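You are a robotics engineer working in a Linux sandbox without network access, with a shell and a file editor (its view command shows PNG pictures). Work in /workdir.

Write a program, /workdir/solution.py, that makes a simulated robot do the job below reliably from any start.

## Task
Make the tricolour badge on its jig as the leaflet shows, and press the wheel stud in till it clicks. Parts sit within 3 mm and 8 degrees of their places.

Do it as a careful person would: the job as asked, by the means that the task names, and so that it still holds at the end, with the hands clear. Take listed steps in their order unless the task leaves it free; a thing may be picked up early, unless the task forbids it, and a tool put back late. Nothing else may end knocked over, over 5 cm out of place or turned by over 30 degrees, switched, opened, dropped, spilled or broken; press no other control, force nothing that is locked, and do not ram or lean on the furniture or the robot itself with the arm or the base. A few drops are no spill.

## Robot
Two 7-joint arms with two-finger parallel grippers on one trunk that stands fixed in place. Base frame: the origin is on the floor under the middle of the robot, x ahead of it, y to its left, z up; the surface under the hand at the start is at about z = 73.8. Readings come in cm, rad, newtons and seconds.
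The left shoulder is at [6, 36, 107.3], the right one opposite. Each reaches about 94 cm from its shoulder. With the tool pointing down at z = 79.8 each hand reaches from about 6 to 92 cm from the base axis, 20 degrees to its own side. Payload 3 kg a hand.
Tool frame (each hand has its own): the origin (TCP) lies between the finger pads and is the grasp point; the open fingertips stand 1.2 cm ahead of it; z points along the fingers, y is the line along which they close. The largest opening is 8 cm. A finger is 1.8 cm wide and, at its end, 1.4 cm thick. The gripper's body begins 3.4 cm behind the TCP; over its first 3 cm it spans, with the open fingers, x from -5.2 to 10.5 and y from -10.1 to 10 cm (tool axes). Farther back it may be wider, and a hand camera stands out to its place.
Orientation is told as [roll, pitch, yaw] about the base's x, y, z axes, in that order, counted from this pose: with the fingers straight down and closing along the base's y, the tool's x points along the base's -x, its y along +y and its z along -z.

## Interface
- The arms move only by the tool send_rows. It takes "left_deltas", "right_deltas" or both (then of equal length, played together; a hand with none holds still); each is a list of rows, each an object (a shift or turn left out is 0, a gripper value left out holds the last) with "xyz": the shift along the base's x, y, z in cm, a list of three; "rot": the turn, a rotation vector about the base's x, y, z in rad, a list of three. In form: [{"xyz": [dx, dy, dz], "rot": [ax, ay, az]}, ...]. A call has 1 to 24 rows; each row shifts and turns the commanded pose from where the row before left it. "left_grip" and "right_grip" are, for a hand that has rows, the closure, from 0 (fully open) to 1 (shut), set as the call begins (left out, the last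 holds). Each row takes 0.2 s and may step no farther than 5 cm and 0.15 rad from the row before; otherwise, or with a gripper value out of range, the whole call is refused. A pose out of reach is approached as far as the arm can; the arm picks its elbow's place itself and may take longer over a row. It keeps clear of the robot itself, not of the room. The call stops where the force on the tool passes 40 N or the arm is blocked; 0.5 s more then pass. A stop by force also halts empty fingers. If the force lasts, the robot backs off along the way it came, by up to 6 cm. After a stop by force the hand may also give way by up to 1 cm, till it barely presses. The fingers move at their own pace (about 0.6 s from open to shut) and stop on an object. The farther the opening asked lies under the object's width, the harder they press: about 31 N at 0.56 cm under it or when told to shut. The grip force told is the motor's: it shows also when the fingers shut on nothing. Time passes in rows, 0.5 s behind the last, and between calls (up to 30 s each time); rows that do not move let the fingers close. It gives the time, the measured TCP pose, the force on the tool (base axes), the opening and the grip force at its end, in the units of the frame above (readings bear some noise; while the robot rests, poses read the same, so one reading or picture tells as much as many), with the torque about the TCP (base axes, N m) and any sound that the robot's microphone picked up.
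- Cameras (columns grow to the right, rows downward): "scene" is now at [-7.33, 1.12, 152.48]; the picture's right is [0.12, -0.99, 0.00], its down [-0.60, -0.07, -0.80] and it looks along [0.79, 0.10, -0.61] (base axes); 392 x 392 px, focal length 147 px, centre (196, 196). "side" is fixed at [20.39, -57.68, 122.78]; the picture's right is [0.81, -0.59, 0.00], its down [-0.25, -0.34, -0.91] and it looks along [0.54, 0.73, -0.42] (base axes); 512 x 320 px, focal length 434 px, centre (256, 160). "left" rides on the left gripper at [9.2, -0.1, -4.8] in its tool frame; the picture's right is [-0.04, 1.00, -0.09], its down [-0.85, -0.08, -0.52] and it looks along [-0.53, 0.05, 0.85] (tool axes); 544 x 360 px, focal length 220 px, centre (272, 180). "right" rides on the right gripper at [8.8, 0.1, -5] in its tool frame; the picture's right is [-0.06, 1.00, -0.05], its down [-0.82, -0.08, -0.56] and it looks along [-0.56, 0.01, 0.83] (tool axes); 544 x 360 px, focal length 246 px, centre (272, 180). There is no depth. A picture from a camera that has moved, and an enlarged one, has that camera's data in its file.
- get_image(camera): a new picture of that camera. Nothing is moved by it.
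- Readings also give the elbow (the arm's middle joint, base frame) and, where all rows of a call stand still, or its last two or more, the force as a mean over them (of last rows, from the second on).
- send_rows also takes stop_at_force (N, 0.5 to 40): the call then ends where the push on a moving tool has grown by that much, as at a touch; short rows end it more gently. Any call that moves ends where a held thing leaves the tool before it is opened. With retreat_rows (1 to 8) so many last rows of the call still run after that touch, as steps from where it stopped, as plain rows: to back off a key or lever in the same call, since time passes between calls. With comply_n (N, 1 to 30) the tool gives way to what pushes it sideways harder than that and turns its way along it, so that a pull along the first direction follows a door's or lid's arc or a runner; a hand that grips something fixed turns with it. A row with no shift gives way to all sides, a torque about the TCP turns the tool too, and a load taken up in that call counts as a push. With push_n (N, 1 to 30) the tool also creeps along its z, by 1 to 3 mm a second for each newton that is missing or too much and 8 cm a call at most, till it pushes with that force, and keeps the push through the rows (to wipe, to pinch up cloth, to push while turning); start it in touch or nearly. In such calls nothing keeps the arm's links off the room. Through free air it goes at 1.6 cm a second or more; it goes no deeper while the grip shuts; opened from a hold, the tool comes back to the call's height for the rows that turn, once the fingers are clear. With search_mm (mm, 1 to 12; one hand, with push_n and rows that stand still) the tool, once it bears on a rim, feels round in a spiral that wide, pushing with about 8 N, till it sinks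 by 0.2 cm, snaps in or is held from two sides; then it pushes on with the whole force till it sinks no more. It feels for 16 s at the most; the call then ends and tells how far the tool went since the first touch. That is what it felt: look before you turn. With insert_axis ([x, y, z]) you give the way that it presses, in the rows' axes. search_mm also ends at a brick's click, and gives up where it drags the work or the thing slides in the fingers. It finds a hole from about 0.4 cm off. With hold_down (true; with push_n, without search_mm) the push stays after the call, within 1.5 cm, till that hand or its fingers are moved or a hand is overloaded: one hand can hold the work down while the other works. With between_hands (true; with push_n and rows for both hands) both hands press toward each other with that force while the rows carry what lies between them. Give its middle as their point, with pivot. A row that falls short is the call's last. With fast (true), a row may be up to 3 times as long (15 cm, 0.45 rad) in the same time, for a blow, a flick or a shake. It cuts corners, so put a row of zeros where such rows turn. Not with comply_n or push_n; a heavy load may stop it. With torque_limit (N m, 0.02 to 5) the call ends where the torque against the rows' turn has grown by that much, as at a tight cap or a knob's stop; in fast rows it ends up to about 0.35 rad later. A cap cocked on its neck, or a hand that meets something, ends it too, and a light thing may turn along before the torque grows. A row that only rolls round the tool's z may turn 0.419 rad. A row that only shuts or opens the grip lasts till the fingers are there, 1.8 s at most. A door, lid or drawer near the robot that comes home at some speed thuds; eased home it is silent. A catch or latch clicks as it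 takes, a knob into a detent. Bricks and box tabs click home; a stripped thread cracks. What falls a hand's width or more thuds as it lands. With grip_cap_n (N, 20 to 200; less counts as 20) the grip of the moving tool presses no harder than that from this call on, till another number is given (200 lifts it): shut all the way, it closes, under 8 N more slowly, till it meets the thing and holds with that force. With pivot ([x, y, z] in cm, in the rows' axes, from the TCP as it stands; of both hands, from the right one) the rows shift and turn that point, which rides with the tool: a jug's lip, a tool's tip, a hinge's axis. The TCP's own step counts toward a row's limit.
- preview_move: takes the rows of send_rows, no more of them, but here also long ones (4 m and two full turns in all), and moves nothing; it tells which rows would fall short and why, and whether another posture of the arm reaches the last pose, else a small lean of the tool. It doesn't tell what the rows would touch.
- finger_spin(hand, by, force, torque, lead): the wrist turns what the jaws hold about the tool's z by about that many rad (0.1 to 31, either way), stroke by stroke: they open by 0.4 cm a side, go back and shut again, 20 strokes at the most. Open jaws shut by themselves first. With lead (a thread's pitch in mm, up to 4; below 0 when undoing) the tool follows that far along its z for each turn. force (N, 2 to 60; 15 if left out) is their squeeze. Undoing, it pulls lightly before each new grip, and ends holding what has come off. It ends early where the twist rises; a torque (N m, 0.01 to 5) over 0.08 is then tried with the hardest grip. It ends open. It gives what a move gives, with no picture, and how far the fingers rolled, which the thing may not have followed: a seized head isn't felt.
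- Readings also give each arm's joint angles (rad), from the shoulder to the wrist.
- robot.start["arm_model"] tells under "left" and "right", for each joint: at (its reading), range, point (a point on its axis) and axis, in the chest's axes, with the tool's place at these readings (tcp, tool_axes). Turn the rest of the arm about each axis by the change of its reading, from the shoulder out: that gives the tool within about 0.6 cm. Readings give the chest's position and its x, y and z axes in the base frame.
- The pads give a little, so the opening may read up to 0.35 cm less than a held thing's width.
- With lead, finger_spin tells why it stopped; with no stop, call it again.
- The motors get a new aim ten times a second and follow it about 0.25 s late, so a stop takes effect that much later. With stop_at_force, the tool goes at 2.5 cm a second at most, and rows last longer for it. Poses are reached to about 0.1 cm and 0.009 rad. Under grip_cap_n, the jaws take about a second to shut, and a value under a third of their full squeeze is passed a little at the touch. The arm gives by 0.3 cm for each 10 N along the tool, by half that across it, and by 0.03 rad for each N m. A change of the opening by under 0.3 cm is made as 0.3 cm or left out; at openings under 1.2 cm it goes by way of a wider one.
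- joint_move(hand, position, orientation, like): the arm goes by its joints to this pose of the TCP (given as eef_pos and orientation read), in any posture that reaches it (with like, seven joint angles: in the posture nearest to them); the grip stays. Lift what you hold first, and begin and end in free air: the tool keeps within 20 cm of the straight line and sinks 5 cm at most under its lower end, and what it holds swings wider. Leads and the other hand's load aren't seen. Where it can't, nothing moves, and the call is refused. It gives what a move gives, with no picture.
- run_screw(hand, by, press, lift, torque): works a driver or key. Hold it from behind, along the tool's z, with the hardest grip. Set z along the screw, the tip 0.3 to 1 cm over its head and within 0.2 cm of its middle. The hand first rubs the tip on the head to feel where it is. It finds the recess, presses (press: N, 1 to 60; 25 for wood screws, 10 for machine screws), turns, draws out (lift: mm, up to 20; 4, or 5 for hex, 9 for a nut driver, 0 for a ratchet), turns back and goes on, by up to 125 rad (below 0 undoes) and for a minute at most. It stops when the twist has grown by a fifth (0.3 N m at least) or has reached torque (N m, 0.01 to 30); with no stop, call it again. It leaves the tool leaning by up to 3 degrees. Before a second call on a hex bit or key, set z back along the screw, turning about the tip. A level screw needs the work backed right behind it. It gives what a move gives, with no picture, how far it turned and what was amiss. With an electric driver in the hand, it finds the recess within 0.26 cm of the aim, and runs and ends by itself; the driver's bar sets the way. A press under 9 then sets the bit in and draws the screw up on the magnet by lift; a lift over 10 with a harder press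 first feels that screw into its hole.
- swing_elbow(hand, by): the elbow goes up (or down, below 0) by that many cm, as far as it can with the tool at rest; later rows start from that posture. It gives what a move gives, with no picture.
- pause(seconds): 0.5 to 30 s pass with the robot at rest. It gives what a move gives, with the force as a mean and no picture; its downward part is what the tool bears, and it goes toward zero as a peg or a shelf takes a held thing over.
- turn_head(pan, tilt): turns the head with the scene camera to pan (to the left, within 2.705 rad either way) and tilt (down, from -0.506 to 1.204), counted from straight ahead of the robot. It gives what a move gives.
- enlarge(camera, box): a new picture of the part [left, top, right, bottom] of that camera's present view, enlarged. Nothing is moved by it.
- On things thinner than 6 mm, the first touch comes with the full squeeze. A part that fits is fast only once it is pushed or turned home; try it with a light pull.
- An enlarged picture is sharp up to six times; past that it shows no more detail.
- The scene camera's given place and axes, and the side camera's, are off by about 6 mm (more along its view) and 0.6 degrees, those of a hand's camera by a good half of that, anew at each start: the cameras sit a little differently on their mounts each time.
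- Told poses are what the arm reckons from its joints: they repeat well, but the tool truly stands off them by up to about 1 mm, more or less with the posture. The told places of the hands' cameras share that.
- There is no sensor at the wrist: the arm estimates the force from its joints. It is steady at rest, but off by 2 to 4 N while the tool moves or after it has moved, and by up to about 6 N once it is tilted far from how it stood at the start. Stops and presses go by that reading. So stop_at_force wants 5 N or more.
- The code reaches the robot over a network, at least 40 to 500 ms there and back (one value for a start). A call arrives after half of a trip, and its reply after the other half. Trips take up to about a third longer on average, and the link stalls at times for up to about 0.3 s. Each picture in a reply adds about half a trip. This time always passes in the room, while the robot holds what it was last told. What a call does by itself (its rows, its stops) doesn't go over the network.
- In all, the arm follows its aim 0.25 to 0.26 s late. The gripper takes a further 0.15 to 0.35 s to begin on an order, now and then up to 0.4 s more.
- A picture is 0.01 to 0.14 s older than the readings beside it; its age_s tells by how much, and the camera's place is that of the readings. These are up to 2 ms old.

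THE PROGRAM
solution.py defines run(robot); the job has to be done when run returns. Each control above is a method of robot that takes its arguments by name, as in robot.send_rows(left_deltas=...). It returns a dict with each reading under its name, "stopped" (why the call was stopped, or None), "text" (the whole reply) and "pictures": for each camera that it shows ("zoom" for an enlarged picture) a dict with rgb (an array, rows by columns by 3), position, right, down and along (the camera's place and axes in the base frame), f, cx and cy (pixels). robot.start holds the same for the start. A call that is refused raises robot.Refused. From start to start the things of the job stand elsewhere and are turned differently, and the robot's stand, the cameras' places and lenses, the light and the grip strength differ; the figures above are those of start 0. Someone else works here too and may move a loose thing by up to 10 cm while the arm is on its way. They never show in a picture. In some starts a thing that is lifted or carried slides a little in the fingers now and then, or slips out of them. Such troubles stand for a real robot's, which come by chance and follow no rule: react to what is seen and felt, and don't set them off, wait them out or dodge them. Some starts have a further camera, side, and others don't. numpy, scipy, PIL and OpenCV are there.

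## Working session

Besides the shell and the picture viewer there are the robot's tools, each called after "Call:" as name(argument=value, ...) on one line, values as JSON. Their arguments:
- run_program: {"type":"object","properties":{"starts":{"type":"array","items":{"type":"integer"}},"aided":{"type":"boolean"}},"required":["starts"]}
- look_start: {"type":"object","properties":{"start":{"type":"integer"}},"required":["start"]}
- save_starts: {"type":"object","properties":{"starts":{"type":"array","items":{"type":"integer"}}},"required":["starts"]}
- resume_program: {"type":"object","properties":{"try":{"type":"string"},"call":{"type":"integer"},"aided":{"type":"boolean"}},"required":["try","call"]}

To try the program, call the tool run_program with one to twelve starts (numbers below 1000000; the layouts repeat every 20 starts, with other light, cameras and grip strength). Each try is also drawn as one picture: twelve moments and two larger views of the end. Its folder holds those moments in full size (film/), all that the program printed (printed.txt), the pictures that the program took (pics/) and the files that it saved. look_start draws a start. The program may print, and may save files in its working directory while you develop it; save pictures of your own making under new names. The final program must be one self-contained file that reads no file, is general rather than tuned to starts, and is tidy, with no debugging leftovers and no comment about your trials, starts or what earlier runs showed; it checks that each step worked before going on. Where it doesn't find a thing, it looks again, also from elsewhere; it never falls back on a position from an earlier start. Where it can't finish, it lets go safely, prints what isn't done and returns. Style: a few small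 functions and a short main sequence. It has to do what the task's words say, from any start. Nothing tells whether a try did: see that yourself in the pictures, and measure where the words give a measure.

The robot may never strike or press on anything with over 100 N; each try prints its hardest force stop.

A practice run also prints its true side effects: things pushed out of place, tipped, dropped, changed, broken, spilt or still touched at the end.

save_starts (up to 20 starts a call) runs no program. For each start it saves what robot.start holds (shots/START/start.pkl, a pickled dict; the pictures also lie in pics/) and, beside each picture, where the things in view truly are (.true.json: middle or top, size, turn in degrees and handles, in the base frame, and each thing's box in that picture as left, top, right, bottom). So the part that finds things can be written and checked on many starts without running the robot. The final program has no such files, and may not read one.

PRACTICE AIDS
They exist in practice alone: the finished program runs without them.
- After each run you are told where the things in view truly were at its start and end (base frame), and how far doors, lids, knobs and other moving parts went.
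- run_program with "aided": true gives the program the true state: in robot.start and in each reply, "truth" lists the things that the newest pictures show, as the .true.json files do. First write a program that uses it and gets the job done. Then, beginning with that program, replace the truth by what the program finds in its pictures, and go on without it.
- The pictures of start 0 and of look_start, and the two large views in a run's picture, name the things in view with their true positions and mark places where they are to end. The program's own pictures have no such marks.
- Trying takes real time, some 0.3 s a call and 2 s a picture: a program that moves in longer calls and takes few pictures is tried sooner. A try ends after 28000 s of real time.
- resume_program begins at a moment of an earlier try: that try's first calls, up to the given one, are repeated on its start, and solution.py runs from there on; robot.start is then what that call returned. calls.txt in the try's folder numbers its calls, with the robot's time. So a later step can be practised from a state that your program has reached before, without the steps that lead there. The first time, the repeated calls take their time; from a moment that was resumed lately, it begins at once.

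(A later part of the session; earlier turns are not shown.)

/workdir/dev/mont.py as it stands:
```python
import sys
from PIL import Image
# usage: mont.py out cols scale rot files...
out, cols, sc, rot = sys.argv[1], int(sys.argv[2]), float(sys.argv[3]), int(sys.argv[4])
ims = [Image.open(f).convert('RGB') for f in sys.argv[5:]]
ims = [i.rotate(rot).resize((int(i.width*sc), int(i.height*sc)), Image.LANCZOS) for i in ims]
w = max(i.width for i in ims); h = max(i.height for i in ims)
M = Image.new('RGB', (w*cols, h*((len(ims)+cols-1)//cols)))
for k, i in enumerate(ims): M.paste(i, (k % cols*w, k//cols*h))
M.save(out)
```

```bash
cd /workdir && cat src/e_bench.py; cat dev/debug.py; cat dev/brief.py; cat dev/replay.py
```

```text
# ---------------------------------------------------------------- what stands where


def standing(things, but=None):
    """(shape, pose) pairs of the things whose pose is known."""
    return [(thing.shape, thing.pose) for thing in things if thing is not but and thing.pose is not None]


class Bench:
    """The two arms, and what is known about the things on the table. Joined parts keep their offset from their seat."""

    def __init__(self, robot):
        self.arms = [Arm(robot, name) for name in ("left", "right")]
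        self.table = 73.8
        facing = headings(3, -90, 90)
        self.jig = Thing("jig", jig_shape(), "walnut", facing)
        self.boards = [Thing("rosette board", rosette_board_shape(), "wood", facing, level=1.5),
                       Thing("tail board", tail_board_shape(), "wood", facing, level=0.9)]
        self.layers = badge_layers(self.jig)
        self.parts = list(itertools.chain(*self.layers))
        self.back, self.stud = self.parts[0], self.parts[-1]
        self.scenery, self.joined = [], {}

    def loose_parts(self):
        return [part for part in self.parts if part not in self.joined]

    def relief(self, but=None):
        return Relief(self.table, self.scenery + standing([self.jig, *self.boards, *self.loose_parts()], but))

    def seats(self, part):
        seats = [part.support.pose @ seat for seat in part.seats]
        if part.rest is None:
            return seats
        x, y, _ = apply(inverse(seats[0]) @ self.jig.pose, part.rest)
        return [seats[0] @ turned(z=np.arctan(y / x))]

    def free_seats(self, part):
        taken = [other.pose for other in self.joined if other.name == part.name]
        return [seat for seat in self.seats(part) if all(part.apart(seat, frame) > 2 for frame in taken)]

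    def nearest_seat(self, part):
        return min(self.free_seats(part), key=lambda seat: part.apart(seat, part.pose))

    def is_taken(self, thing, frame):
        """Whether a look-alike of the thing is known to be at that pose."""
        if thing not in self.parts:
            middle = frame @ pose(thing.shape.middle)
            return any(other.spans(middle) for other in (self.jig, *self.boards) if other is not thing)
        twins = standing([part for part in self.parts if part.name == thing.name], thing)
        return any(thing.apart(frame, twin) < 1 for _, twin in twins)

    def note(self, thing, frame):
        """Keeps a pose that was seen, if any, and tells whether there was one. What lies on the thing moves along."""
        if frame is None or self.is_taken(thing, frame):
            return False
        if thing in self.boards:
            frame[2, 3] = self.table
            for part in self.loose_parts():
                if thing.spans(part.pose):
                    part.pose = frame @ inverse(thing.pose) @ part.pose
        elif thing in self.joined:
            self.joined[thing] = inverse(self.seats(thing)[0]) @ frame
        elif thing is self.stud:
            x, y, _ = (-UP if thing.pose is None or abs(frame[2, 2]) < 0.7 else thing.pose[:3, 0]) @ frame[:3, :3]
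            frame = frame @ turned(z=np.arctan2(y, x))
        thing.pose = frame
        for part, offset in self.joined.items():
            part.pose = self.seats(part)[0] @ offset
        return True

    def set_table(self, height):
        """Keeps the table's height, and sets the jig and the boards on it."""
        self.table = height
        self.note(self.jig, raised(self.jig.pose, height + JIG_HEIGHT - self.jig.pose[2, 3]))
        for _, frame in standing(self.boards):
            frame[2, 3] = height

    def set_joined(self, part, joined):
        """A joined part counts as a piece of the jig. Pleated parts keep some play, so they only cover it."""
        if joined:
            self.joined[part] = inverse(self.seats(part)[0]) @ part.pose
        else:
            self.joined.pop(part, None)
        solids, covers = jig_shape().solids, []
        for piece in self.joined:
            offset = inverse(self.jig.pose) @ piece.pose
            (covers if piece.pleated else solids).extend(apply(offset, solid) for solid in piece.shape.solids)
        self.jig.shape = Shape(solids, covers=covers)

    def play(self, part):
        """The shift from the badge's axis to the hole in the part's host."""
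        return shifted(*(part.host.pose - part.support.pose)[:2, 3]) if part.host else np.eye(4)


def travel(bench, arm, goal):
    """Takes the hand and its load to the goal, over all that stands between."""
    give_way(bench, arm)
    part = arm.load
    relief, points = bench.relief(part), hand_points(round(arm.gap, 1), 1.0)
    if part:
        load = apply(arm.held, part.shape.points[::5])
        points = np.concatenate([points, load + unit(load - load.mean(0)) * [1, 1, 0]])
    start = arm.tool
    needed = max(p[2, 3] - relief.clearance(p, points) for p in arm.path(start, goal, 0.7, 0.06))
    top = max(needed + (1.2 if part else 3.0), min(start[2, 3], goal[2, 3]))
    corners = [raised(end, top - end[2, 3]) for end in (start, goal) if top > end[2, 3] + 0.2]
    arm.move(*corners, goal, shift=2.5 if part else 4.0)


def give_way(bench, busy=None):
    """Parks every arm but the busy one."""
    for arm in bench.arms:
        if arm is not busy and distance(arm.tool, arm.home) > 3:
            arm.park(bench.table + 16)


def handier(bench, goal):
    return min(bench.arms, key=lambda arm: min(arm.strain(goal), 9) + distance(arm.tool, goal) / 30)


def look_out(bench, focus, yaw=0.0):
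    """A wide view of a place on the table, and the arm that takes it."""
    place = pose((*focus[:2], bench.table), (0, 0, yaw))
    goal = place @ shifted(-9, 0, 26) @ DOWN
    arm = min(bench.arms, key=lambda arm: distance(arm.home, goal))
    give_way(bench, arm)
    arm.move(raised(arm.tool, max(bench.table + 16 - arm.tool[2, 3], 0)), goal, shift=4.5)
    return arm, arm.look(apply(place, level(arc(24, np.arange(8) * 45 * DEG), 0)), 0, bench.scenery)


def grounded(bench, part, frame, view):
    """Shifts a fit along the line of sight so that the part rests on what is under it; None for one in mid-air."""
    shape, relief = part.shape, bench.relief(part)
    points, middle = apply(frame, shape.points), apply(frame, shape.middle)
    floor, nearer = relief.under(points), (view.eye - middle) / (view.eye - middle)[2]
    if (points[:, 2] - floor).min() > 2.5:
        return None
    sunk = floor[0] + shape.middle[2] - middle[2]
    flat_bottom = shape.vertices[:, 2].min() > -0.01
    if flat_bottom and frame[2, 2] > ABOUT_LEVEL and np.ptp(floor) < 0.05 and -0.6 < sunk < 1.2:
        return fit_pose(shape, pose(sunk * nearer) @ levelled(shape, frame), view, slack=SLIDING)[0]
    sunk = Relief(bench.table, standing([bench.jig, *bench.boards])).under(points).min() - points[:, 2].min()
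    return pose(np.clip(sunk - 0.1, 0, 1) * nearer) @ frame


def measure(bench, arm, thing, guess, radius, tumbled=()):
    """Looks closely for a thing within that radius of a guess, and tells whether it is there."""
    view = arm.look(apply(guess, thing.shape.vertices), radius, standing(bench.parts if thing in bench.boards else []))
    frame = follow(thing.shape, guess, view, radius, thing.attitudes, *tumbled, slack=thing.slack)
    if frame is None or not has_its_hue(thing, frame, view):
        return False
    return bench.note(thing, grounded(bench, thing, frame, view) if thing in bench.parts else frame)


def candidates(bench, wide, thing, least):
    """Rough poses where a wide view is at least that much like the thing."""
    rivals = bench.parts if thing in bench.parts else [bench.jig, *bench.boards]
    return propose(thing, wide, standing(rivals, thing), bench.table, least)


def find(bench, thing):
    """Looks for a thing where it was, then from more and more places."""
    centre = np.array([66.0, 1.0]) if bench.jig.pose is None else bench.jig.middle()[:2]
    places = [centre + step for step in ((0, 0), (0, 20), (0, -20), (-16, 0), (-8, 36), (-8, -36))]
    if thing.pose is not None:
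        places.insert(0, thing.middle()[:2])
    for yaw, focus in itertools.product((0, 0.6), places):
        arm, wide = look_out(bench, focus, -yaw * np.sign(focus[1]))
        if focus is places[0] and thing.pose is not None and measure(bench, arm, thing, thing.pose, 3, thing.tumbled):
            return
        near = [guess for guess in candidates(bench, wide, thing, FAINT / 3)
                if np.linalg.norm(apply(guess, thing.shape.middle)[:2] - focus) < 22]
        if any(measure(bench, arm, thing, guess, 1.8, thing.tumbled) for guess in near[:3]):
            return
    raise Setback(f"the {thing.name} is nowhere to be seen")


def leaflet_in(wide, bench):
    """The leaning leaflet as an obstacle. Its foot is the line behind the jig where much white begins."""
    places, rgb, sight = from_above(wide, [], bench.table + 0.3)
    white = places[likeness(rgb, "white") * sight > 0.5]

    def band(line, near, far):
        x, y, _ = apply(inverse(line), white).T
        return y[(near < x) & (x < far) & (abs(y) < 40)]

    hub = shifted(*bench.jig.pose[:2, 3], bench.table)
    lines = [hub @ turn @ shifted(x) for turn in headings(1, -20, 21) for x in np.arange(5, 26, MAP_CELL)]
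    foot = max(lines, key=lambda line: len(band(line, 0, 1)) - len(band(line, -2, 0)))
    if len(band(foot, 0, 1)) * MAP_CELL ** 2 < 12:
        return []
    slabs = [box(0.53 * z - 0.2, 19.3, -21.5, 21.5, z, z + 0.5) for z in np.arange(0, 26.5, 0.5)]
    return [(Shape(slabs, 9), foot @ shifted(y=np.median(band(foot, 0, 1))))]


def trays_in(wide, bench):
    """Large blue patches as obstacles."""
    places, rgb, sight = from_above(wide, [], bench.table)
    patches = cv2.findContours((likeness(rgb, "teal") * sight > 0.5).astype(np.uint8), cv2.RETR_EXTERNAL, cv2.CHAIN_APPROX_SIMPLE)[0]
    hulls = [cv2.convexHull(patch)[:, 0] for patch in patches if cv2.contourArea(patch) * MAP_CELL ** 2 > 50]
    return [(Shape([prism(places[hull[:, 1], hull[:, 0], :2], 0, 7.5)], 9), shifted(z=bench.table)) for hull in hulls]


def free_spot(bench, relief):
    """A bare place on the table in front of the jig."""
    ground = lattice(0.5, (-7, 7), (-7, 7), (0, 0.1))
    spots = [pose((bench.jig.middle()[0] - x, y, bench.table)) for x in (20, 24) for y in (0, -8, 8, -16, 16, -24, 24)]
    return max(spots, key=lambda spot: min(relief.clearance(spot, ground), -0.1))


def feel_table(bench):
    """Measures the table's height with the fingertips."""
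    tool = free_spot(bench, bench.relief()) @ DOWN @ shifted(z=-FINGERTIP)
    arm = handier(bench, tool)
    travel(bench, arm, raised(tool, 3))
    arm.touch(raised(tool, -1), doubt=2)
    tip = arm.tool[2, 3] - FINGERTIP
    if abs(tip - bench.table) < 0.8:
        bench.set_table(tip)
    arm.move(raised(tool, 4))


def survey(bench):
    """Calibrates the cameras, finds the jig and what lies on either side of it, and feels for the table."""
    for arm in bench.arms:
        arm.calibrate()
    find(bench, bench.jig)
    bench.set_table(bench.jig.pose[2, 3] - JIG_HEIGHT)
    arm, wide = look_out(bench, bench.jig.pose[:2, 3] + [3, 0])
    bench.scenery += leaflet_in(wide, bench)
    for side in (-19, 19):
        arm, wide = look_out(bench, bench.jig.middle() + [0, side, 0])
        bench.scenery += trays_in(wide, bench)
        beyond = Shape([box(-30, 40, *sorted((0.2 * side, -4 * side)), -2, -1.9)], 9)
        wide = wide.behind([(beyond, pose(bench.jig.middle()))])
        for thing in bench.boards + bench.parts:
            for guess in itertools.islice(candidates(bench, wide, thing, 1.1 * FAINT), 3 * (thing.pose is None)):
                if measure(bench, arm, thing, guess, 1.8):
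                    break
    for thing in bench.boards + bench.parts:
        if thing.pose is None:
            with suppress(Setback):
                find(bench, thing)
    feel_table(bench)




# ---- development hooks
import pickle as _pk, time as _tm, traceback as _tb, sys as _sys
np.set_printoptions(suppress=True, linewidth=200, precision=2)
_S = dict(n=0, log=[], t0=_tm.time(), scores=[], truth={})
import builtins as _bi
def print(*a, **k):
    _bi.print(*a, **k, file=_S['out'])
    if a and str(a[0]).startswith(('Not done', 'The badge')): _bi.print(*a)
def _p(T):
    return f"{T[:3,3]} tilt {np.arccos(np.clip(abs(T[2,2]),0,1))/DEG:.1f}{'' if T[2,2]>0 else 'v'} yaw {np.arctan2(T[1,0],T[0,0])/DEG:.1f}"
def _wrap(name, after=None, before=None, owner=None):
    f = getattr(owner, name) if owner else globals()[name]
    def g(*a, **k):
        if before: before(*a, **k)
        r = f(*a, **k)
        if after: after(r, *a, **k)
        return r
    setattr(owner, name, g) if owner else globals().__setitem__(name, g)
_wrap('best_pose', lambda r, *a, **k: _S['scores'].append(r))
def _follow(r, shape, guess, view, *a, **k):
    _S['n'] += 1; fits = _S['scores']; T = max(fits, key=score_of)[0] if r is None else r; b = _S['bench']
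    name = next((t.name for t in [b.jig, *b.boards, *b.parts] if t.shape is shape), '?')
    who = [f.name for f in _tb.extract_stack() if f.name not in ('g', '_follow', 'measure', '<genexpr>')][-2:]
    print(f"  #{_S['n']:03d} {'/'.join(who)} {name}: {np.array([f[1] for f in fits])} {'NONE ' if r is None else ''}{_p(T)} d {step_between(guess, T)[:3]}")
    try: cv2.imwrite(f"o{_S['n']:03d}.jpg", overlay(view, [(shape, T)], s=1.5, crop=False)[..., ::-1])
    except Exception as e: print('overlay', e)
    _S['log'].append(dict(n=_S['n'], name=name, who=who, guess=guess, T=T, cam=view.camera, call=_S.get('pic'), look=_S.get('look'), arm=_S.get('arm'), scores=[f[1] for f in fits], args=a[:1], tool=view.blockers[0][1], gap=_S.get('gap'),
                          extra=[(next((t.name for t in b.parts if t.shape is s), '?'), f) for s, f in view.blockers[1:]], on_jig=[('jig', None)] + [(p.name, inverse(b.jig.pose) @ p.pose) for p in b.joined]))
_wrap('follow', _follow, lambda *a, **k: _S['scores'].clear())
def _send(r, arm, rows, **k):
    d = arm.reading; h = arm.name
    snd = [l for l in d['text'].split('\n') if any(w in l.lower() for w in ('sound', 'click', 'thud', 'heard'))]
    if r or k or snd: print(f"     [{_S['calls']}] t={d['time']} {h} {len(rows)} rows {k} -> {np.array(d[h+'_eef_pos'])} F {d[h+'_ft_force']} gap {arm.gap} {'STOP '+r[:110] if r else ''} {snd or ''}")
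_wrap('send', _send, owner=Arm)
_wrap('look', lambda r, arm, *a, **k: _S.update(gap=arm.gap, pic=_S['calls'], look=_S.get('look', 0)+1, arm=arm.name), owner=Arm)
_wrap('feel', lambda r, arm, goal, *a, **k: print('     feel error', step_between(goal, arm.tool)*[1,1,1,57,57,57]), owner=Arm)
_wrap('calibrate', lambda r, arm, *a: print('calibrated', arm.name, round(_S['scores'][-1][1], 2), arm.correction[:3, 3]), owner=Arm)
_wrap('__init__', lambda r, b, *a: _S.update(bench=b), owner=Bench)
def _plan(r, bench, part, goals, *a):
    if r: print(f"PLAN [{_S['calls']}] {'OVERTURN ' * any(r.grip is g for g in part.back_grips)}{part.name} {r.arm.name} cost {r.cost:.2f} grip {r.grip.frame[:3,3]} w {r.grip.width} c {r.grip.cost:.2f} pick {r.arm.coordinates(part.pose @ r.grip.frame)} place {r.arm.coordinates(r.goal @ r.grip.frame)} real {_tm.time()-_S['t0']:.0f}")
    else: print('PLAN none', part.name)
_wrap('first_reachable', _plan)
def _seat(r, bench, part):
    seat = min(bench.seats(part), key=lambda s: part.apart(s, part.pose))
    if distance(seat, part.pose) < 3: print(f"SEAT {part.name} {r} {apply(inverse(seat) @ part.pose, part.anchor) - part.anchor} {step_between(seat, part.pose)[3:]/DEG}")
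_wrap('on_seat', _seat)
def _sight(r, bench, part, side):
    if side > 0:
        q = _S['sight']; print('TRI', part.name, np.linalg.solve(q[0] + r[0], q[1] + r[1]), (q[2] + r[2]) / 2 / DEG)
    _S['sight'] = r
_wrap('sighting', _sight)
def _chk(r, bench, arm, view, part):
    seat = bench.nearest_seat(part); print(f"     rel {apply(inverse(bench.jig.pose) @ part.pose - inverse(bench.jig.pose) @ seat, part.anchor)} {step_between(seat, part.pose)[3:]/DEG} {(part.host.pose - part.support.pose)[:3, 3] if part.host else ''}")
_wrap('check_jig', _chk)
_wrap('check_back', lambda r, b, v: print('     back', _p(inverse(b.jig.pose) @ b.back.pose)))
_wrap('has_its_hue', lambda r, *a: r or print('     wrong hue'))
_wrap('drag', before=lambda b, p: print('PLAN [%d] DRAG %s cost 0' % (_S['calls'], p.name)))
_wrap('set_table', before=lambda b, h: print('TABLE', round(b.table, 2), '->', round(h, 2)), owner=Bench)
_wrap('touch', lambda r, arm, goal, *a, **k: print('     touch', arm.reading[arm.name+'_ft_force'], step_between(goal, arm.tool)[:3]), owner=Arm)
_wrap('press', lambda r, *a: print('PRESS', r))
_wrap('leaflet_in', lambda r, *a: print('leaflet', [_p(f) for s, f in r]))
class _Robot:
    def __init__(s, r): s._r = r; _S['calls'] = 0
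    def __getattr__(s, n):
        f = getattr(s._r, n)
        if n in ('start', 'Refused'): return f
        def g(**k):
            _S['calls'] += 1; r = f(**k)
            if n == 'joint_move': print('     joint_move', r['time'], r[k['hand']+'_joint angles'], r['stopped'])
            if n == 'preview_move' and 'fall short' in r['text']: print('     preview', r['text'][:200])
            return r
        return g
_run = run
def run(robot):
    robot = _Robot(robot); _S['out'] = open('log.txt', 'w', buffering=1)
    try: _run(robot)
    except Exception: _tb.print_exc(file=_S['out']); raise
    finally: _pk.dump(_S['log'], open('log.pkl', 'wb'))
    b = _S['bench']; print('real', round(_tm.time()-_S['t0']), 'cpu', round(_tm.process_time()))
    if b.jig.pose is not None:
        h = b.relief().heights; cv2.imwrite('relief.png', np.clip((h - b.table)*45, 0, 255).astype('u1').T[::-1, ::-1])
import sys, re, glob
# one line per step
for d in sorted(glob.glob(f'/workdir/runs/{sys.argv[1]}*')):
    print('==', d.split('/')[-1]); out = []; line = ''; js = hs = ''
    for l in open((glob.glob(d+'/log.txt') or [d+'/printed.txt'])[0]):
        l = re.sub(' +', ' ', l.strip()).replace('[ ', '[')
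        m = re.match(r'#(\d+) (\S+) ([a-z ?]+): \[([^]]*)\] (NONE)?', l)
        if l.startswith('PLAN'):
            out.append(line); p = re.match(r'PLAN (\[\d+\] .*?) cost (\S+)', l); line = f'{p[1]} c{p[2]}' if p else l
        elif m:
            s = max(map(float, m[4].split())); last = m[2]
            if m[5]: line += f' #{int(m[1])}NONE({m[3]} {s})' if 'survey' not in m[2] or s > .33 else ''
            elif 'check_jig' in m[2]: js = f'{s}{hs}' if m[3] == 'jig' else f'h{s}'; hs = '' if m[3] == 'jig' else js
            else:
                who = m[2]
                if 'pick' in who or 'find' in who or s < .45: line += f' #{int(m[1])}:{s}'
        elif l.startswith('rel'):
            v = [float(x) for x in re.findall(r'-?\d+\.\d*', l)]
            if 'sighting' not in who and (v[2] < .75 or 'stud' in line and v[2] < 3 or 'on_seat' in who): line += f" {'S' if 'on_seat' in who else 'i'}({v[0]:.2f},{v[1]:.2f},{v[2]:.2f}|{(v[3]**2+v[4]**2)**.5:.0f},{v[5]:.0f}|j{js})".replace('0.', '.')
        elif l.startswith('TRI'):
            v = [float(x) for x in re.findall(r'-?\d+\.\d*', l)]
            line += f" S({(v[0]**2+v[1]**2)**.5:.2f},{v[2]:.2f}|{(v[3]**2+v[4]**2)**.5:.0f},{v[5]:.0f}|j{js})".replace('0.', '.')
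        elif l.startswith('SEAT'): line += ' OK' if 'True' in l else ' NOTSEATED'
        elif l.startswith('feel error'): pass
        elif 'STOP' in l or 'sound' in l or 'click' in l or 'thud' in l or 'heard' in l:
            if l[0] == '[': line += ' ' + l.split()[0] + (re.search(r'F [^]]*]', l)[0] if 'heard' in l else '') + ('stop' if 'as was asked' in l else re.sub(r'.*hand\): ', '', l)[:50] if 'STOP' in l else '') + (l[l.rfind("['"):] if "']" in l else '')
            else: out.append(line); line = l
        elif re.match(r'(back|fan|\w+ (tail|rosette|stud)): ', l): line += ' !! ' + l.split(': ')[-1][:40]
        elif l.startswith(('Not done', 'The badge', 'real', 'Traceback', 'File')) or 'Error' in l: out.append(line); line = l
        elif l.startswith('PRESS'): line += ' ' + l
        elif l.startswith('joint_move'): line += ' jm'
        elif l.startswith('preview'): line += ' pv'
        elif l.startswith('calibrated'): line += ' cal' + l.split()[2]
    out.append(line)
    if len(sys.argv) > 2: out = [o for o in out if re.search(sys.argv[2] if sys.argv[2] != '-' else r'NONE|NOTSEAT|!!|i\(.*i\(|real|Error|stop|j\.3|PRESS F', o)]
    seen = {}
    for o in out:
        k = re.sub(r'[-\d.]+', '', o); seen[k] = seen.get(k, 0) + 1
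        if seen[k] == 1 or '!!' not in o and 'none' not in o: print(o[:330])
    rep = [n for k, n in seen.items() if n > 1 and '!!' in k]
    if rep: print('repeats', rep)
import os; os.environ['OPENBLAS_NUM_THREADS']='1'
import sys, pickle, glob
sys.path.insert(0, '/workdir/dev')
from io_ import load
from ortho import mont
for _f in sorted(glob.glob('/workdir/src/*.py')): exec(open(_f).read())
exec(open('/workdir/dev/draw.py').read())
np.set_printoptions(suppress=True, linewidth=200, precision=2)
JIG = Thing("jig", jig_shape(), "walnut", headings(3)); PARTS = {p.name: p for l in badge_layers(JIG) for p in l}
def get(run):
    d = glob.glob(f'/workdir/runs/{run}*')[0]
    log = {e['n']: e for e in pickle.load(open(d+'/log.pkl', 'rb'))}
    pics = sorted(glob.glob(d+'/pics/*_zoom.png'))
    pics.sort(key=lambda p: int(os.path.basename(p).split('_')[0]))
    calls = [int(l.split()[0]) for l in open(d+'/calls.txt') if 'enlarge' in l]
    for e in log.values(): e['dir'] = d; e['file'] = pics[e['look']-1] if 'look' in e else pics[calls.index(e['call'])]
    return log
def shape_of(e, name=None):
    name = name or e['name']
    if name == 'jig':
        J = e['on_jig'][1:]
        return Shape(jig_shape().solids + [apply(o, s) for n, o in J for s in PARTS[n].shape.solids if not PARTS[n].pleated], covers=[apply(o, s) for n, o in J for s in PARTS[n].shape.solids if PARTS[n].pleated])
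    return {'tail board': tail_board_shape, 'rosette board': rosette_board_shape}[name]() if 'board' in name else PARTS[name].shape
def view_of(e):
    pic = load(e['file'])
    v = View(pic, inverse(camera_pose(pic)) @ e['cam'], [(fingers_shape(e['gap']), e['tool'])] + [(shape_of(e, n), f) for n, f in e['extra'] if n != '?'])
    assert distance(camera_pose(pic), e['cam']) < 2.5
    return v
```

```bash
cd /workdir && grep -n "DRAG\|PLAN\|!!" runs/029_start74/log.txt | cut -c1-220 | head -60; ls runs/029_start74 | head -20
```

```text
25:PLAN none back
26:PLAN [40] back left cost 4.46 grip [0.53 0.93 1.95] w 4.0 c 4.00 pick [73.15  9.63 76.82  0.    0.13  1.07] place [46.74  1.48 76.11  0.   -0.   -1.05] real 92
38:PLAN [62] back right cost 0.37 grip [0.   0.   1.25] w 5.36 c 0.10 pick [47.23  0.49 75.18  0.11 -0.07  1.05] place [72.11 -1.11 78.29 -0.   -0.   -0.02] real 140
73:PLAN [89] green tail left cost 0.08 grip [-5.7   0.    1.05] w 2.0 c 0.00 pick [61.17 17.17 76.37 -0.   -0.   -0.16] place [63.71 -4.11 78.92 -0.03  0.11  0.23] real 179
108:PLAN [116] white tail left cost 0.11 grip [-5.7   0.    1.05] w 2.0 c 0.00 pick [61.62 22.64 75.58 -0.03 -0.06 -0.46] place [63.06 -1.   78.84  0.    0.1  -0.01] real 220
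143:PLAN [143] orange tail right cost 0.80 grip [-5.7   0.    1.05] w 2.0 c 0.00 pick [61.91 12.4  75.78 -0.04 -0.04  2.81] place [63.75  2.33 78.82  0.03  0.1  -0.26] real 267
226:PLAN [194] fan right cost 0.69 grip [2.46 0.   1.32] w 2.96 c 0.24 pick [ 64.47 -18.38  76.27  -0.     0.     1.87] place [74.49 -1.27 78.88  0.01  0.01  1.56] real 434
261:PLAN [220] fan right cost 0.92 grip [2.46 0.   1.32] w 2.96 c 0.24 pick [ 71.01 -16.37  76.2   -0.     0.     1.87] place [70.76 -3.28 78.99  0.    0.01 -0.53] real 486
296:PLAN none fan
297:PLAN none fan
298:PLAN [245] DRAG fan cost 0
311:PLAN none fan
312:PLAN none fan
313:PLAN [267] DRAG fan cost 0
327:PLAN none fan
328:PLAN none fan
329:PLAN [292] DRAG fan cost 0
341:PLAN none fan
342:PLAN [315] fan right cost 4.19 grip [ 2.46 -0.85  1.21] w 2.96 c 2.97 pick [ 53.86 -13.46  76.11   0.77   0.17  -1.35] place [47.37  0.5  74.77 -0.39  0.68  0.52] real 873
354:PLAN [338] fan left cost 0.25 grip [2.46 0.   1.32] w 2.96 c 0.24 pick [46.75  0.25 74.78 -0.   -0.    0.55] place [70.68  0.87 79.1   0.01  0.02  0.51] real 927
409:PLAN [373] large rosette right cost 0.33 grip [0.   0.   1.35] w 5.5 c 0.30 pick [ 49.56 -21.52  75.79   0.03  -0.42   0.3 ] place [72.06 -1.21 79.78  0.01 -0.    0.34] real 982
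418:PLAN [388] large rosette right cost 0.30 grip [0.   0.   1.35] w 5.5 c 0.30 pick [ 48.   -22.48  75.39  -0.01  -0.14   0.86] place [71.9  -1.32 79.78  0.    0.01  0.86] real 999
453:PLAN [414] small rosette right cost 0.31 grip [0.   0.   1.35] w 3.7 c 0.30 pick [ 61.48 -25.13  76.4    0.26   0.02   1.19] place [72.02 -1.17 80.29  0.01  0.01  1.13] real 1034
497:PLAN [442] wheel stud right cost 3.93 grip [-0.67  0.    1.07] w 2.4 c 3.20 pick [ 51.49 -11.28  76.18   0.01   0.8   -0.02] place [71.63 -1.59 81.12  0.6  -0.51  0.86] real 1075
507:PLAN none wheel stud
508:PLAN none wheel stud
509:PLAN [457] DRAG wheel stud cost 0
521:PLAN none wheel stud
522:PLAN [477] OVERTURN wheel stud right cost 1.74 grip [-0.65 -0.   -2.51] w 0.58 c 1.65 pick [ 47.46 -15.85  76.68   0.57   0.05   1.67] place [46.72 -0.   79.66 -1.36 -0.79  2.09] real 1139
535:PLAN none wheel stud
537:PLAN [502] OVERTURN wheel stud left cost 1.85 grip [ 0.46  0.46 -2.51] w 0.58 c 1.65 pick [49.09 -5.44 76.68  0.55 -0.15  1.31] place [46.72  0.   79.66 -1.57  0.    1.57] real 1200
550:PLAN [526] wheel stud right cost 4.45 grip [-0.47  0.    1.22] w 2.4 c 2.45 pick [46.57 -8.27 75.43 -0.69  0.02  1.54] place [71.94 -1.77 81.27  0.53  0.01  1.56] real 1256
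553:PLAN none wheel stud
554:PLAN [531] wheel stud left cost 8.08 grip [-0.68 -0.09  0.56] w 2.8 c 7.57 pick [46.9  -8.99 75.41  0.12  0.13 -0.76] place [46.81  1.46 75.44 -0.23  0.13 -0.76] real 1263
566:PLAN [553] wheel stud right cost 3.81 grip [-0.78  0.    0.94] w 2.4 c 3.70 pick [47.57  1.28 75.33 -0.6   0.23  1.21] place [72.07 -2.06 80.98  0.96  0.17  1.73] real 1290
calls.txt
film
film.png
log.pkl
log.txt
o001.jpg
o002.jpg
o003.jpg
o004.jpg
o005.jpg
o006.jpg
o007.jpg
o008.jpg
o009.jpg
o010.jpg
o011.jpg
o012.jpg
o013.jpg
o014.jpg
o015.jpg
```

```bash
cd /workdir && sed -n '1,24p;285,345p' runs/029_start74/log.txt | cut -c1-200; python dev/mont.py /tmp/m.png 3 0.5 0 runs/029_start74/o099.jpg runs/029_start74/o100.jpg runs/029_start74/o101.jpg runs/029_start74/o104.jpg runs/029_start74/o107.jpg runs/029_start74/o109.jpg
```

```text
     [1] t=1.0 left 1 rows {'grip_cap_n': 20, 'left_grip': 0.0} -> [ 63.69  14.84 103.62] F [0.0, 0.1, 0.0] gap 8.0  
calibrated left 0.41 [0.21 0.11 0.04]
     [4] t=5.2 right 1 rows {'grip_cap_n': 20, 'right_grip': 0.0} -> [ 51.17 -32.15 108.88] F [-0.7, -1.0, 1.4] gap 8.0  
calibrated right 0.47 [ 0.15  0.02 -0.31]
  #001 survey/find jig: [0.7] [72.12 -1.11 77.05] tilt 0.1 yaw -0.9 d [-0.04  0.14 -0.11]
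TABLE 73.8 -> 73.55
leaflet ['[82.26 -9.26 73.55] tilt 0.0 yaw 1.0']
  #002 run/survey rosette board: [0.47 0.47] [ 65.92 -22.95  73.18] tilt 0.2 yaw 17.2 d [ 0.42  0.05 -0.02]
  #003 run/survey back: [0.11 0.16] NONE [ 66.87 -50.18  76.82] tilt 22.1 yaw 98.0 d [-2.04  1.1   1.6 ]
  #004 run/survey fan: [0.44 0.44] [ 62.12 -19.1   74.95] tilt 0.0 yaw 17.0 d [ 0.16  0.02 -0.25]
  #005 run/survey fan: [0.48] [ 68.66 -17.09  74.88] tilt 0.0 yaw 17.0 d [ 0.45  0.03 -0.32]
  #006 run/survey fan: [0.48] [ 55.57 -21.11  75.02] tilt 0.0 yaw 17.1 d [ 0.12  0.01 -0.17]
  #007 run/survey large rosette: [0.55] [ 55.2  -27.51  74.53] tilt 24.1 yaw -0.6 d [ 0.45 -0.01 -0.94]
  #008 run/survey small rosette: [0.19 0.56] [ 69.19 -29.32  75.06] tilt 15.2 yaw 12.6 d [-0.06  0.18 -0.41]
  #009 run/survey wheel stud: [0.15 0.77] [ 54.33 -20.12  75.52] tilt 89.4v yaw -84.8 d [-0.07  0.38 -0.03]
  #010 run/survey tail board: [0.47 0.47] [66.22 17.05 73.21] tilt 0.0 yaw -4.3 d [ 0.47 -0.2  -0.34]
  #011 run/survey back: [0.27 0.53] [73.4  10.58 74.82] tilt 7.7 yaw -178.6 d [ 0.04  0.2  -0.4 ]
  #012 run/survey green tail: [0.17 0.73] [66.8  16.27 75.32] tilt 0.0 yaw -9.1 d [ 0.25  0.49 -0.08]
  #013 run/survey white tail: [0.1  0.66] [66.78 20.08 74.9 ] tilt 3.7 yaw -26.3 d [ 8.6  -4.28 -0.5 ]
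  #014 run/survey orange tail: [0.41 0.71] [56.67 14.19 74.2 ] tilt 3.2 yaw 160.8 d [ 0.47  0.22 -1.19]
     [32] t=52.9 left 10 rows {'stop_at_force': 8} -> [47.02 -0.16 75.78] F [0.0, 0.2, 0.8] gap 8.0  
     feel error [ 0.08 -0.13  0.03 -0.11 -0.11  0.11]
     touch [0.2, 2.1, 6.7] [ 0.04 -0.05  0.91]
TABLE 73.55 -> 73.46
     [240] t=385.9 right 1 rows {'grip_cap_n': 20, 'right_grip': 0.5575} -> [70.83 -3.36 78.86] F [-0.8, 2.3, 1.8] gap 3.54  
  #095 on_seat/sighting fan: [0.51] [72.06 -1.11 77.53] tilt 0.0 yaw -120.4 d [-0.02  0.04 -0.03]
  #096 sighting/check_jig jig: [0.56] [72.09 -1.14 76.84] tilt 0.8 yaw -0.5 d [ 0.02  0.01 -0.03]
     rel [-0.04  0.03 -0.  ] [-0.36 -0.67  0.03] 
     back [0. 0. 0.] tilt 0.0 yaw 0.0
  #097 on_seat/sighting fan: [0.53] [72.01 -1.14 77.45] tilt 0.0 yaw -120.2 d [-0.09  0.   -0.08]
  #098 sighting/check_jig jig: [0.52] [71.96 -1.11 76.85] tilt 0.7 yaw -0.4 d [-0.12  0.03  0.02]
     rel [ 0.04 -0.03 -0.09] [-0.34 -0.63  0.12] 
     back [ 0. -0.  0.] tilt 0.0 yaw 0.0
TRI fan [-0.04  0.02 -0.  ] [-0.35 -0.65  0.07]
SEAT fan True [-0. -0.  0.] [ 0.   -0.    0.12]
PLAN none fan
PLAN none fan
PLAN [245] DRAG fan cost 0
     [248] t=399.4 right 1 rows {'grip_cap_n': 20, 'right_grip': 1.0} -> [ 57.63 -20.69  81.86] F [-2.6, 0.5, 1.4] gap 0.0  
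     [249] t=404.4 right 22 rows {'stop_at_force': 8} -> [ 57.66 -20.78  77.67] F [-1.4, 0.3, 1.5] gap 0.0  
     feel error [ 0.05 -0.13  0.04 -0.09 -0.15 -0.01]
     touch [-1.0, -1.1, 6.0] [-0.01  0.01  0.21]
     [253] t=411.0 right 8 rows {'push_n': 5} -> [ 57.6  -20.64  77.14] F [-0.4, -0.8, 3.5] gap 0.0  
     [254] t=413.2 right 8 rows {'push_n': 5, 'stop_at_force': 14} -> [ 55.6  -17.22  77.13] F [0.1, -2.2, 4.8] gap 0.0  
     [256] t=415.4 right 1 rows {'grip_cap_n': 20, 'right_grip': 0.925} -> [ 55.57 -17.19  82.04] F [0.0, 1.1, 1.4] gap 0.6  
  #099 look_afresh/find jig: [0.52] [71.86 -1.18 76.82] tilt 1.0 yaw -0.5 d [-0.11 -0.06 -0.03]
TABLE 73.46 -> 73.46
  #100 look_afresh/find rosette board: [0.54] [ 64.49 -21.4   73.13] tilt 0.1 yaw 11.7 d [-1.43  1.54 -0.33]
  #101 look_afresh/find fan: [0.04 0.21 0.14 0.22] NONE [ 55.66 -17.5   76.06] tilt 33.7v yaw 146.2 d [ 2.96 -2.54  0.84]
  #102 look_afresh/find fan: [0.24 0.45 0.45 0.21] [ 54.27 -18.54  74.9 ] tilt 0.0 yaw 9.5 d [ 0.31  0.08 -0.21]
PLAN none fan
PLAN none fan
PLAN [267] DRAG fan cost 0
     joint_move 469.4 [-0.038, -0.515, -0.052, 2.578, -0.033, 1.077, -0.066] None
     [272] t=476.9 left 1 rows {'grip_cap_n': 20, 'left_grip': 1.0} -> [ 56.23 -18.31  81.76] F [1.0, 0.0, 1.0] gap 0.0  
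     [273] t=481.9 left 22 rows {'stop_at_force': 8} -> [ 56.45 -18.31  77.62] F [-0.5, -0.2, 1.5] gap 0.0  
     feel error [ 0.1   0.06  0.12  0.04 -0.3  -0.09]
     touch [0.9, 1.2, 7.6] [ 0.05 -0.06  0.31]
     [277] t=488.9 left 8 rows {'push_n': 5} -> [ 56.39 -18.4   77.13] F [2.9, -0.3, 3.9] gap 0.0  
     [278] t=491.2 left 9 rows {'push_n': 5, 'stop_at_force': 14} -> [ 54.37 -15.07  77.13] F [-0.1, -2.5, 4.9] gap 0.0  
     [280] t=493.3 left 1 rows {'grip_cap_n': 20, 'left_grip': 0.925} -> [ 54.32 -14.9   81.83] F [0.6, 0.2, 0.3] gap 0.6  
  #103 look_afresh/find jig: [0.51] [71.86 -1.24 76.81] tilt 1.1 yaw -0.6 d [ 0.01 -0.07 -0.15]
TABLE 73.46 -> 73.46
  #104 look_afresh/find rosette board: [0.35 0.52] [ 62.58 -19.65  73.07] tilt 0.1 yaw 4.9 d [-1.91  1.75 -0.39]
  #105 look_afresh/find fan: [0.04 0.19 0.11 0.21] NONE [ 55.51 -14.71  78.97] tilt 22.5v yaw 121.2 d [ 4.36 -2.62  3.74]
  #106 look_afresh/find fan: [0.37 0.45 0.45 0.22] [ 52.7  -15.85  74.9 ] tilt 0.0 yaw 9.1 d [ 0.33 -0.1  -0.21]
PLAN none fan
PLAN none fan
PLAN [292] DRAG fan cost 0
     [296] t=559.8 left 1 rows {'grip_cap_n': 20, 'left_grip': 1.0} -> [ 54.94 -15.52  81.87] F [-0.4, 1.8, -0.6] gap 0.0  
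     [297] t=564.8 left 22 rows {'stop_at_force': 8} -> [ 54.97 -15.6   77.44] F [-0.4, -0.3, 0.0] gap 0.0  
     feel error [-0.02 -0.   -0.04  0.14  0.31 -0.14]
     touch [-1.7, 3.5, 6.7] [ 0.07 -0.06  0.49]
     [300] t=570.0 left 8 rows {'push_n': 5} -> [ 55.06 -15.68  77.27] F [0.0, 2.1, 5.5] gap 0.0  
     [301] t=572.4 left 9 rows {'push_n': 5, 'stop_at_force': 14} -> [ 53.38 -12.11  77.24] F [1.2, -1.3, 3.7] gap 0.0  
     [303] t=574.8 left 1 rows {'grip_cap_n': 20, 'left_grip': 0.925} -> [ 53.27 -12.05  82.03] F [-1.6, -0.3, 0.3] gap 0.6  
  #107 look_afresh/find jig: [0.52] [71.86 -1.24 76.89] tilt 1.2 yaw -0.5 d [-0.01 -0.   -0.07]
TABLE 73.46 -> 73.46
  #108 look_afresh/find rosette board: [0.19 0.52] [ 60.58 -17.73  73.09] tilt 0.1 yaw -1.9 d [-2.    1.93 -0.37]
  #109 look_afresh/find fan: [0.43 0.43 0.43 0.22] [ 51.27 -13.18  74.91] tilt 0.0 yaw 12.7 d [ 0.18 -0.83 -0.45]
PLAN none fan
PLAN [315] fan right cost 4.19 grip [ 2.46 -0.85  1.21] w 2.96 c 2.97 pick [ 53.86 -13.46  76.11   0.77   0.17  -1.35] place [47.37  0.5  74.77 -0.39  0.68  0.52] real 873
     [317] t=618.5 right 1 rows {'grip_cap_n': 20, 'right_grip': 0.505} -> [ 53.97 -13.45  81.09] F [-0.7, 0.5, 1.9] gap 4.0  
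  #110 move_part/pick fan: [0.57] [ 51.39 -13.07  75.12] tilt 0.0 yaw 12.9 d [0.12 0.11 0.22]
     [320] t=622.9 right 12 rows {'stop_at_force': 8} -> [ 53.99 -13.36  76.94] F [0.5, 0.3, 1.6] gap 4.0  
```

View /tmp/m.png

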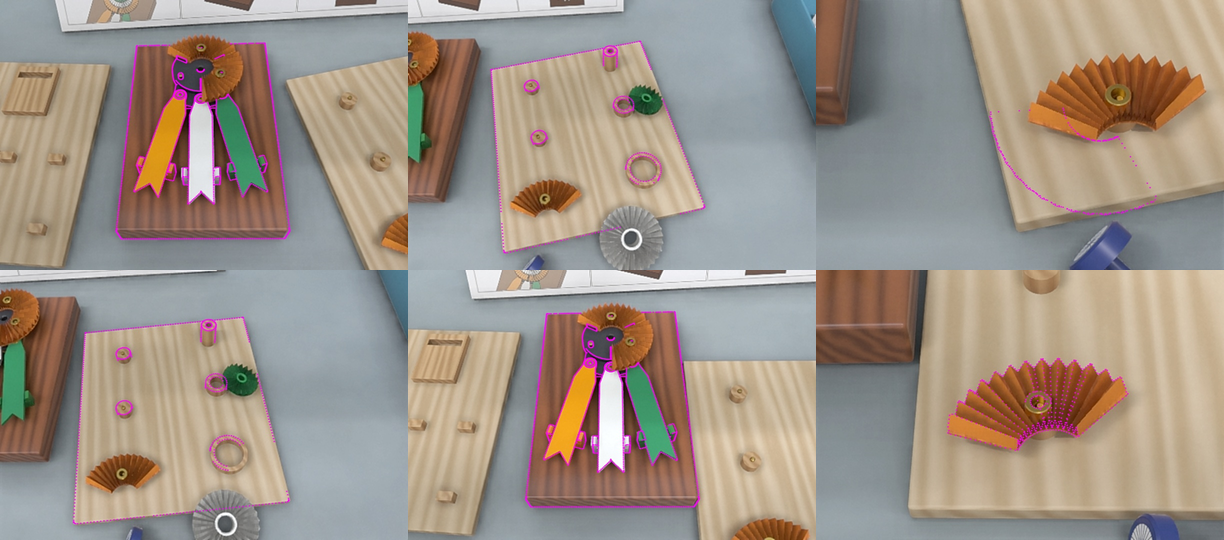

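```bash
cd /workdir && python dev/mont.py /tmp/m.png 3 0.5 0 runs/029_start74/o002.jpg runs/029_start74/o006.jpg runs/029_start74/o009.jpg; sed -n '495,570p' runs/029_start74/log.txt | cut -c1-200 | grep -v "rows\|feel err"
```

```text
TRI small rosette [-0.02  0.06  0.01] [-0.23 -0.28 -0.22]
SEAT small rosette True [-0.03  0.05 -0.  ] [-0.    0.   -0.24]
PLAN [442] wheel stud right cost 3.93 grip [-0.67  0.    1.07] w 2.4 c 3.20 pick [ 51.49 -11.28  76.18   0.01   0.8   -0.02] place [71.63 -1.59 81.12  0.6  -0.51  0.86] real 1075
  #162 move_part/pick wheel stud: [0.05 0.2 ] NONE [50.19 -9.17 75.93] tilt 72.9 yaw 81.9 d [-0.22  2.09  0.41]
wheel stud: it isn't where it was
  #163 look_afresh/find jig: [0.56] [71.86 -1.25 76.82] tilt 0.7 yaw -0.5 d [-0.19 -0.18 -0.14]
TABLE 73.46 -> 73.46
  #164 look_afresh/find rosette board: [0.51] [ 60.48 -17.73  73.24] tilt 0.4 yaw -1.8 d [ 0.02 -0.02 -0.22]
  #165 look_afresh/find wheel stud: [0.17 0.28 0.21] NONE [ 46.51 -15.24  78.24] tilt 83.6 yaw -93.1 d [-3.93 -3.97  2.68]
  #166 look_afresh/find wheel stud: [0.19 0.62] [ 47.98 -16.79  74.49] tilt 69.6 yaw 99.8 d [ 0.5   0.09 -0.97]
PLAN none wheel stud
PLAN none wheel stud
PLAN [457] DRAG wheel stud cost 0
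     touch [-2.5, -1.8, 18.4] [0.09 0.09 0.96]
  #167 look_afresh/find jig: [0.58] [71.89 -1.25 76.88] tilt 1.0 yaw -0.5 d [ 0.03  0.   -0.08]
TABLE 73.46 -> 73.46
  #168 look_afresh/find rosette board: [0.54] [ 60.4  -17.74  73.21] tilt 0.5 yaw -1.8 d [-0.08 -0.01 -0.25]
  #169 look_afresh/find wheel stud: [0.1  0.66] [ 47.51 -15.22  74.03] tilt 0.5v yaw 178.5 d [-0.15 -2.4  -1.29]
PLAN none wheel stud
PLAN [477] OVERTURN wheel stud right cost 1.74 grip [-0.65 -0.   -2.51] w 0.58 c 1.65 pick [ 47.46 -15.85  76.68   0.57   0.05   1.67] place [46.72 -0.   79.66 -1.36 -0.79  2.09] real 1139
  #170 move_part/pick wheel stud: [0.66] [ 47.61 -15.19  74.2 ] tilt 0.1v yaw 96.1 d [0.2  0.02 0.02]
     touch [0.0, 0.6, 0.0] [-0.03  0.05 -0.08]
     touch [-1.3, -0.6, 0.3] [0.   0.04 0.01]
  #171 move_part/find wheel stud: [0.06 0.28 0.32] NONE [47.76 -4.57 76.25] tilt 39.3 yaw -155.4 d [-0.19 -2.48 -4.23]
  #172 move_part/find wheel stud: [0.08 0.7 ] [49.39 -4.83 73.98] tilt 0.3v yaw -179.4 d [ 1.14  0.07 -1.78]
PLAN none wheel stud
     joint_move 967.6 [-0.035, -0.518, -0.056, 2.578, -0.03, 1.08, -0.073] None
PLAN [502] OVERTURN wheel stud left cost 1.85 grip [ 0.46  0.46 -2.51] w 0.58 c 1.65 pick [49.09 -5.44 76.68  0.55 -0.15  1.31] place [46.72  0.   79.66 -1.57  0.    1.57] real 1200
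  #173 move_part/pick wheel stud: [0.63] [49.47 -4.68 74.27] tilt 0.7v yaw -59.5 d [0.2  0.14 0.1 ]
     touch [-0.1, 1.3, -0.1] [ 0.05 -0.   -0.02]
     touch [-2.1, 0.5, 2.5] [-0.01 -0.03 -0.06]
  #174 move_part/find wheel stud: [0.1  0.18 0.08] NONE [48.21 -5.57 82.28] tilt 89.0v yaw 93.0 d [ 1.49 -3.09  1.85]
  #175 move_part/find wheel stud: [0.32 0.63] [46.54 -9.25 74.57] tilt 69.8 yaw 88.1 d [ 0.56  0.13 -0.89]
PLAN [526] wheel stud right cost 4.45 grip [-0.47  0.    1.22] w 2.4 c 2.45 pick [46.57 -8.27 75.43 -0.69  0.02  1.54] place [71.94 -1.77 81.27  0.53  0.01  1.56] real 1256
  #176 move_part/pick wheel stud: [0.59] [46.81 -9.28 74.59] tilt 70.1 yaw 94.4 d [ 0.27 -0.03  0.02]
PLAN none wheel stud
PLAN [531] wheel stud left cost 8.08 grip [-0.68 -0.09  0.56] w 2.8 c 7.57 pick [46.9  -8.99 75.41  0.12  0.13 -0.76] place [46.81  1.46 75.44 -0.23  0.13 -0.76] real 1263
  #177 move_part/pick wheel stud: [0.71] [46.83 -9.19 74.6 ] tilt 69.9 yaw 87.6 d [0.02 0.09 0.02]
     touch [2.3, 0.7, 1.4] [-0.03 -0.04 -0.  ]
     touch [0.0, 0.8, -0.2] [-0.04  0.07 -0.06]
  #178 move_part/find wheel stud: [0.17 0.52] [47.55  0.37 74.05] tilt 88.0v yaw -132.2 d [ 0.88 -0.61 -0.65]
PLAN [553] wheel stud right cost 3.81 grip [-0.78  0.    0.94] w 2.4 c 3.70 pick [47.57  1.28 75.33 -0.6   0.23  1.21] place [72.07 -2.06 80.98  0.96  0.17  1.73] real 1290
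  #179 move_part/pick wheel stud: [0.15 0.58] [47.05  0.26 74.56] tilt 70.6 yaw 69.7 d [-0.18 -0.11 -0.03]
```

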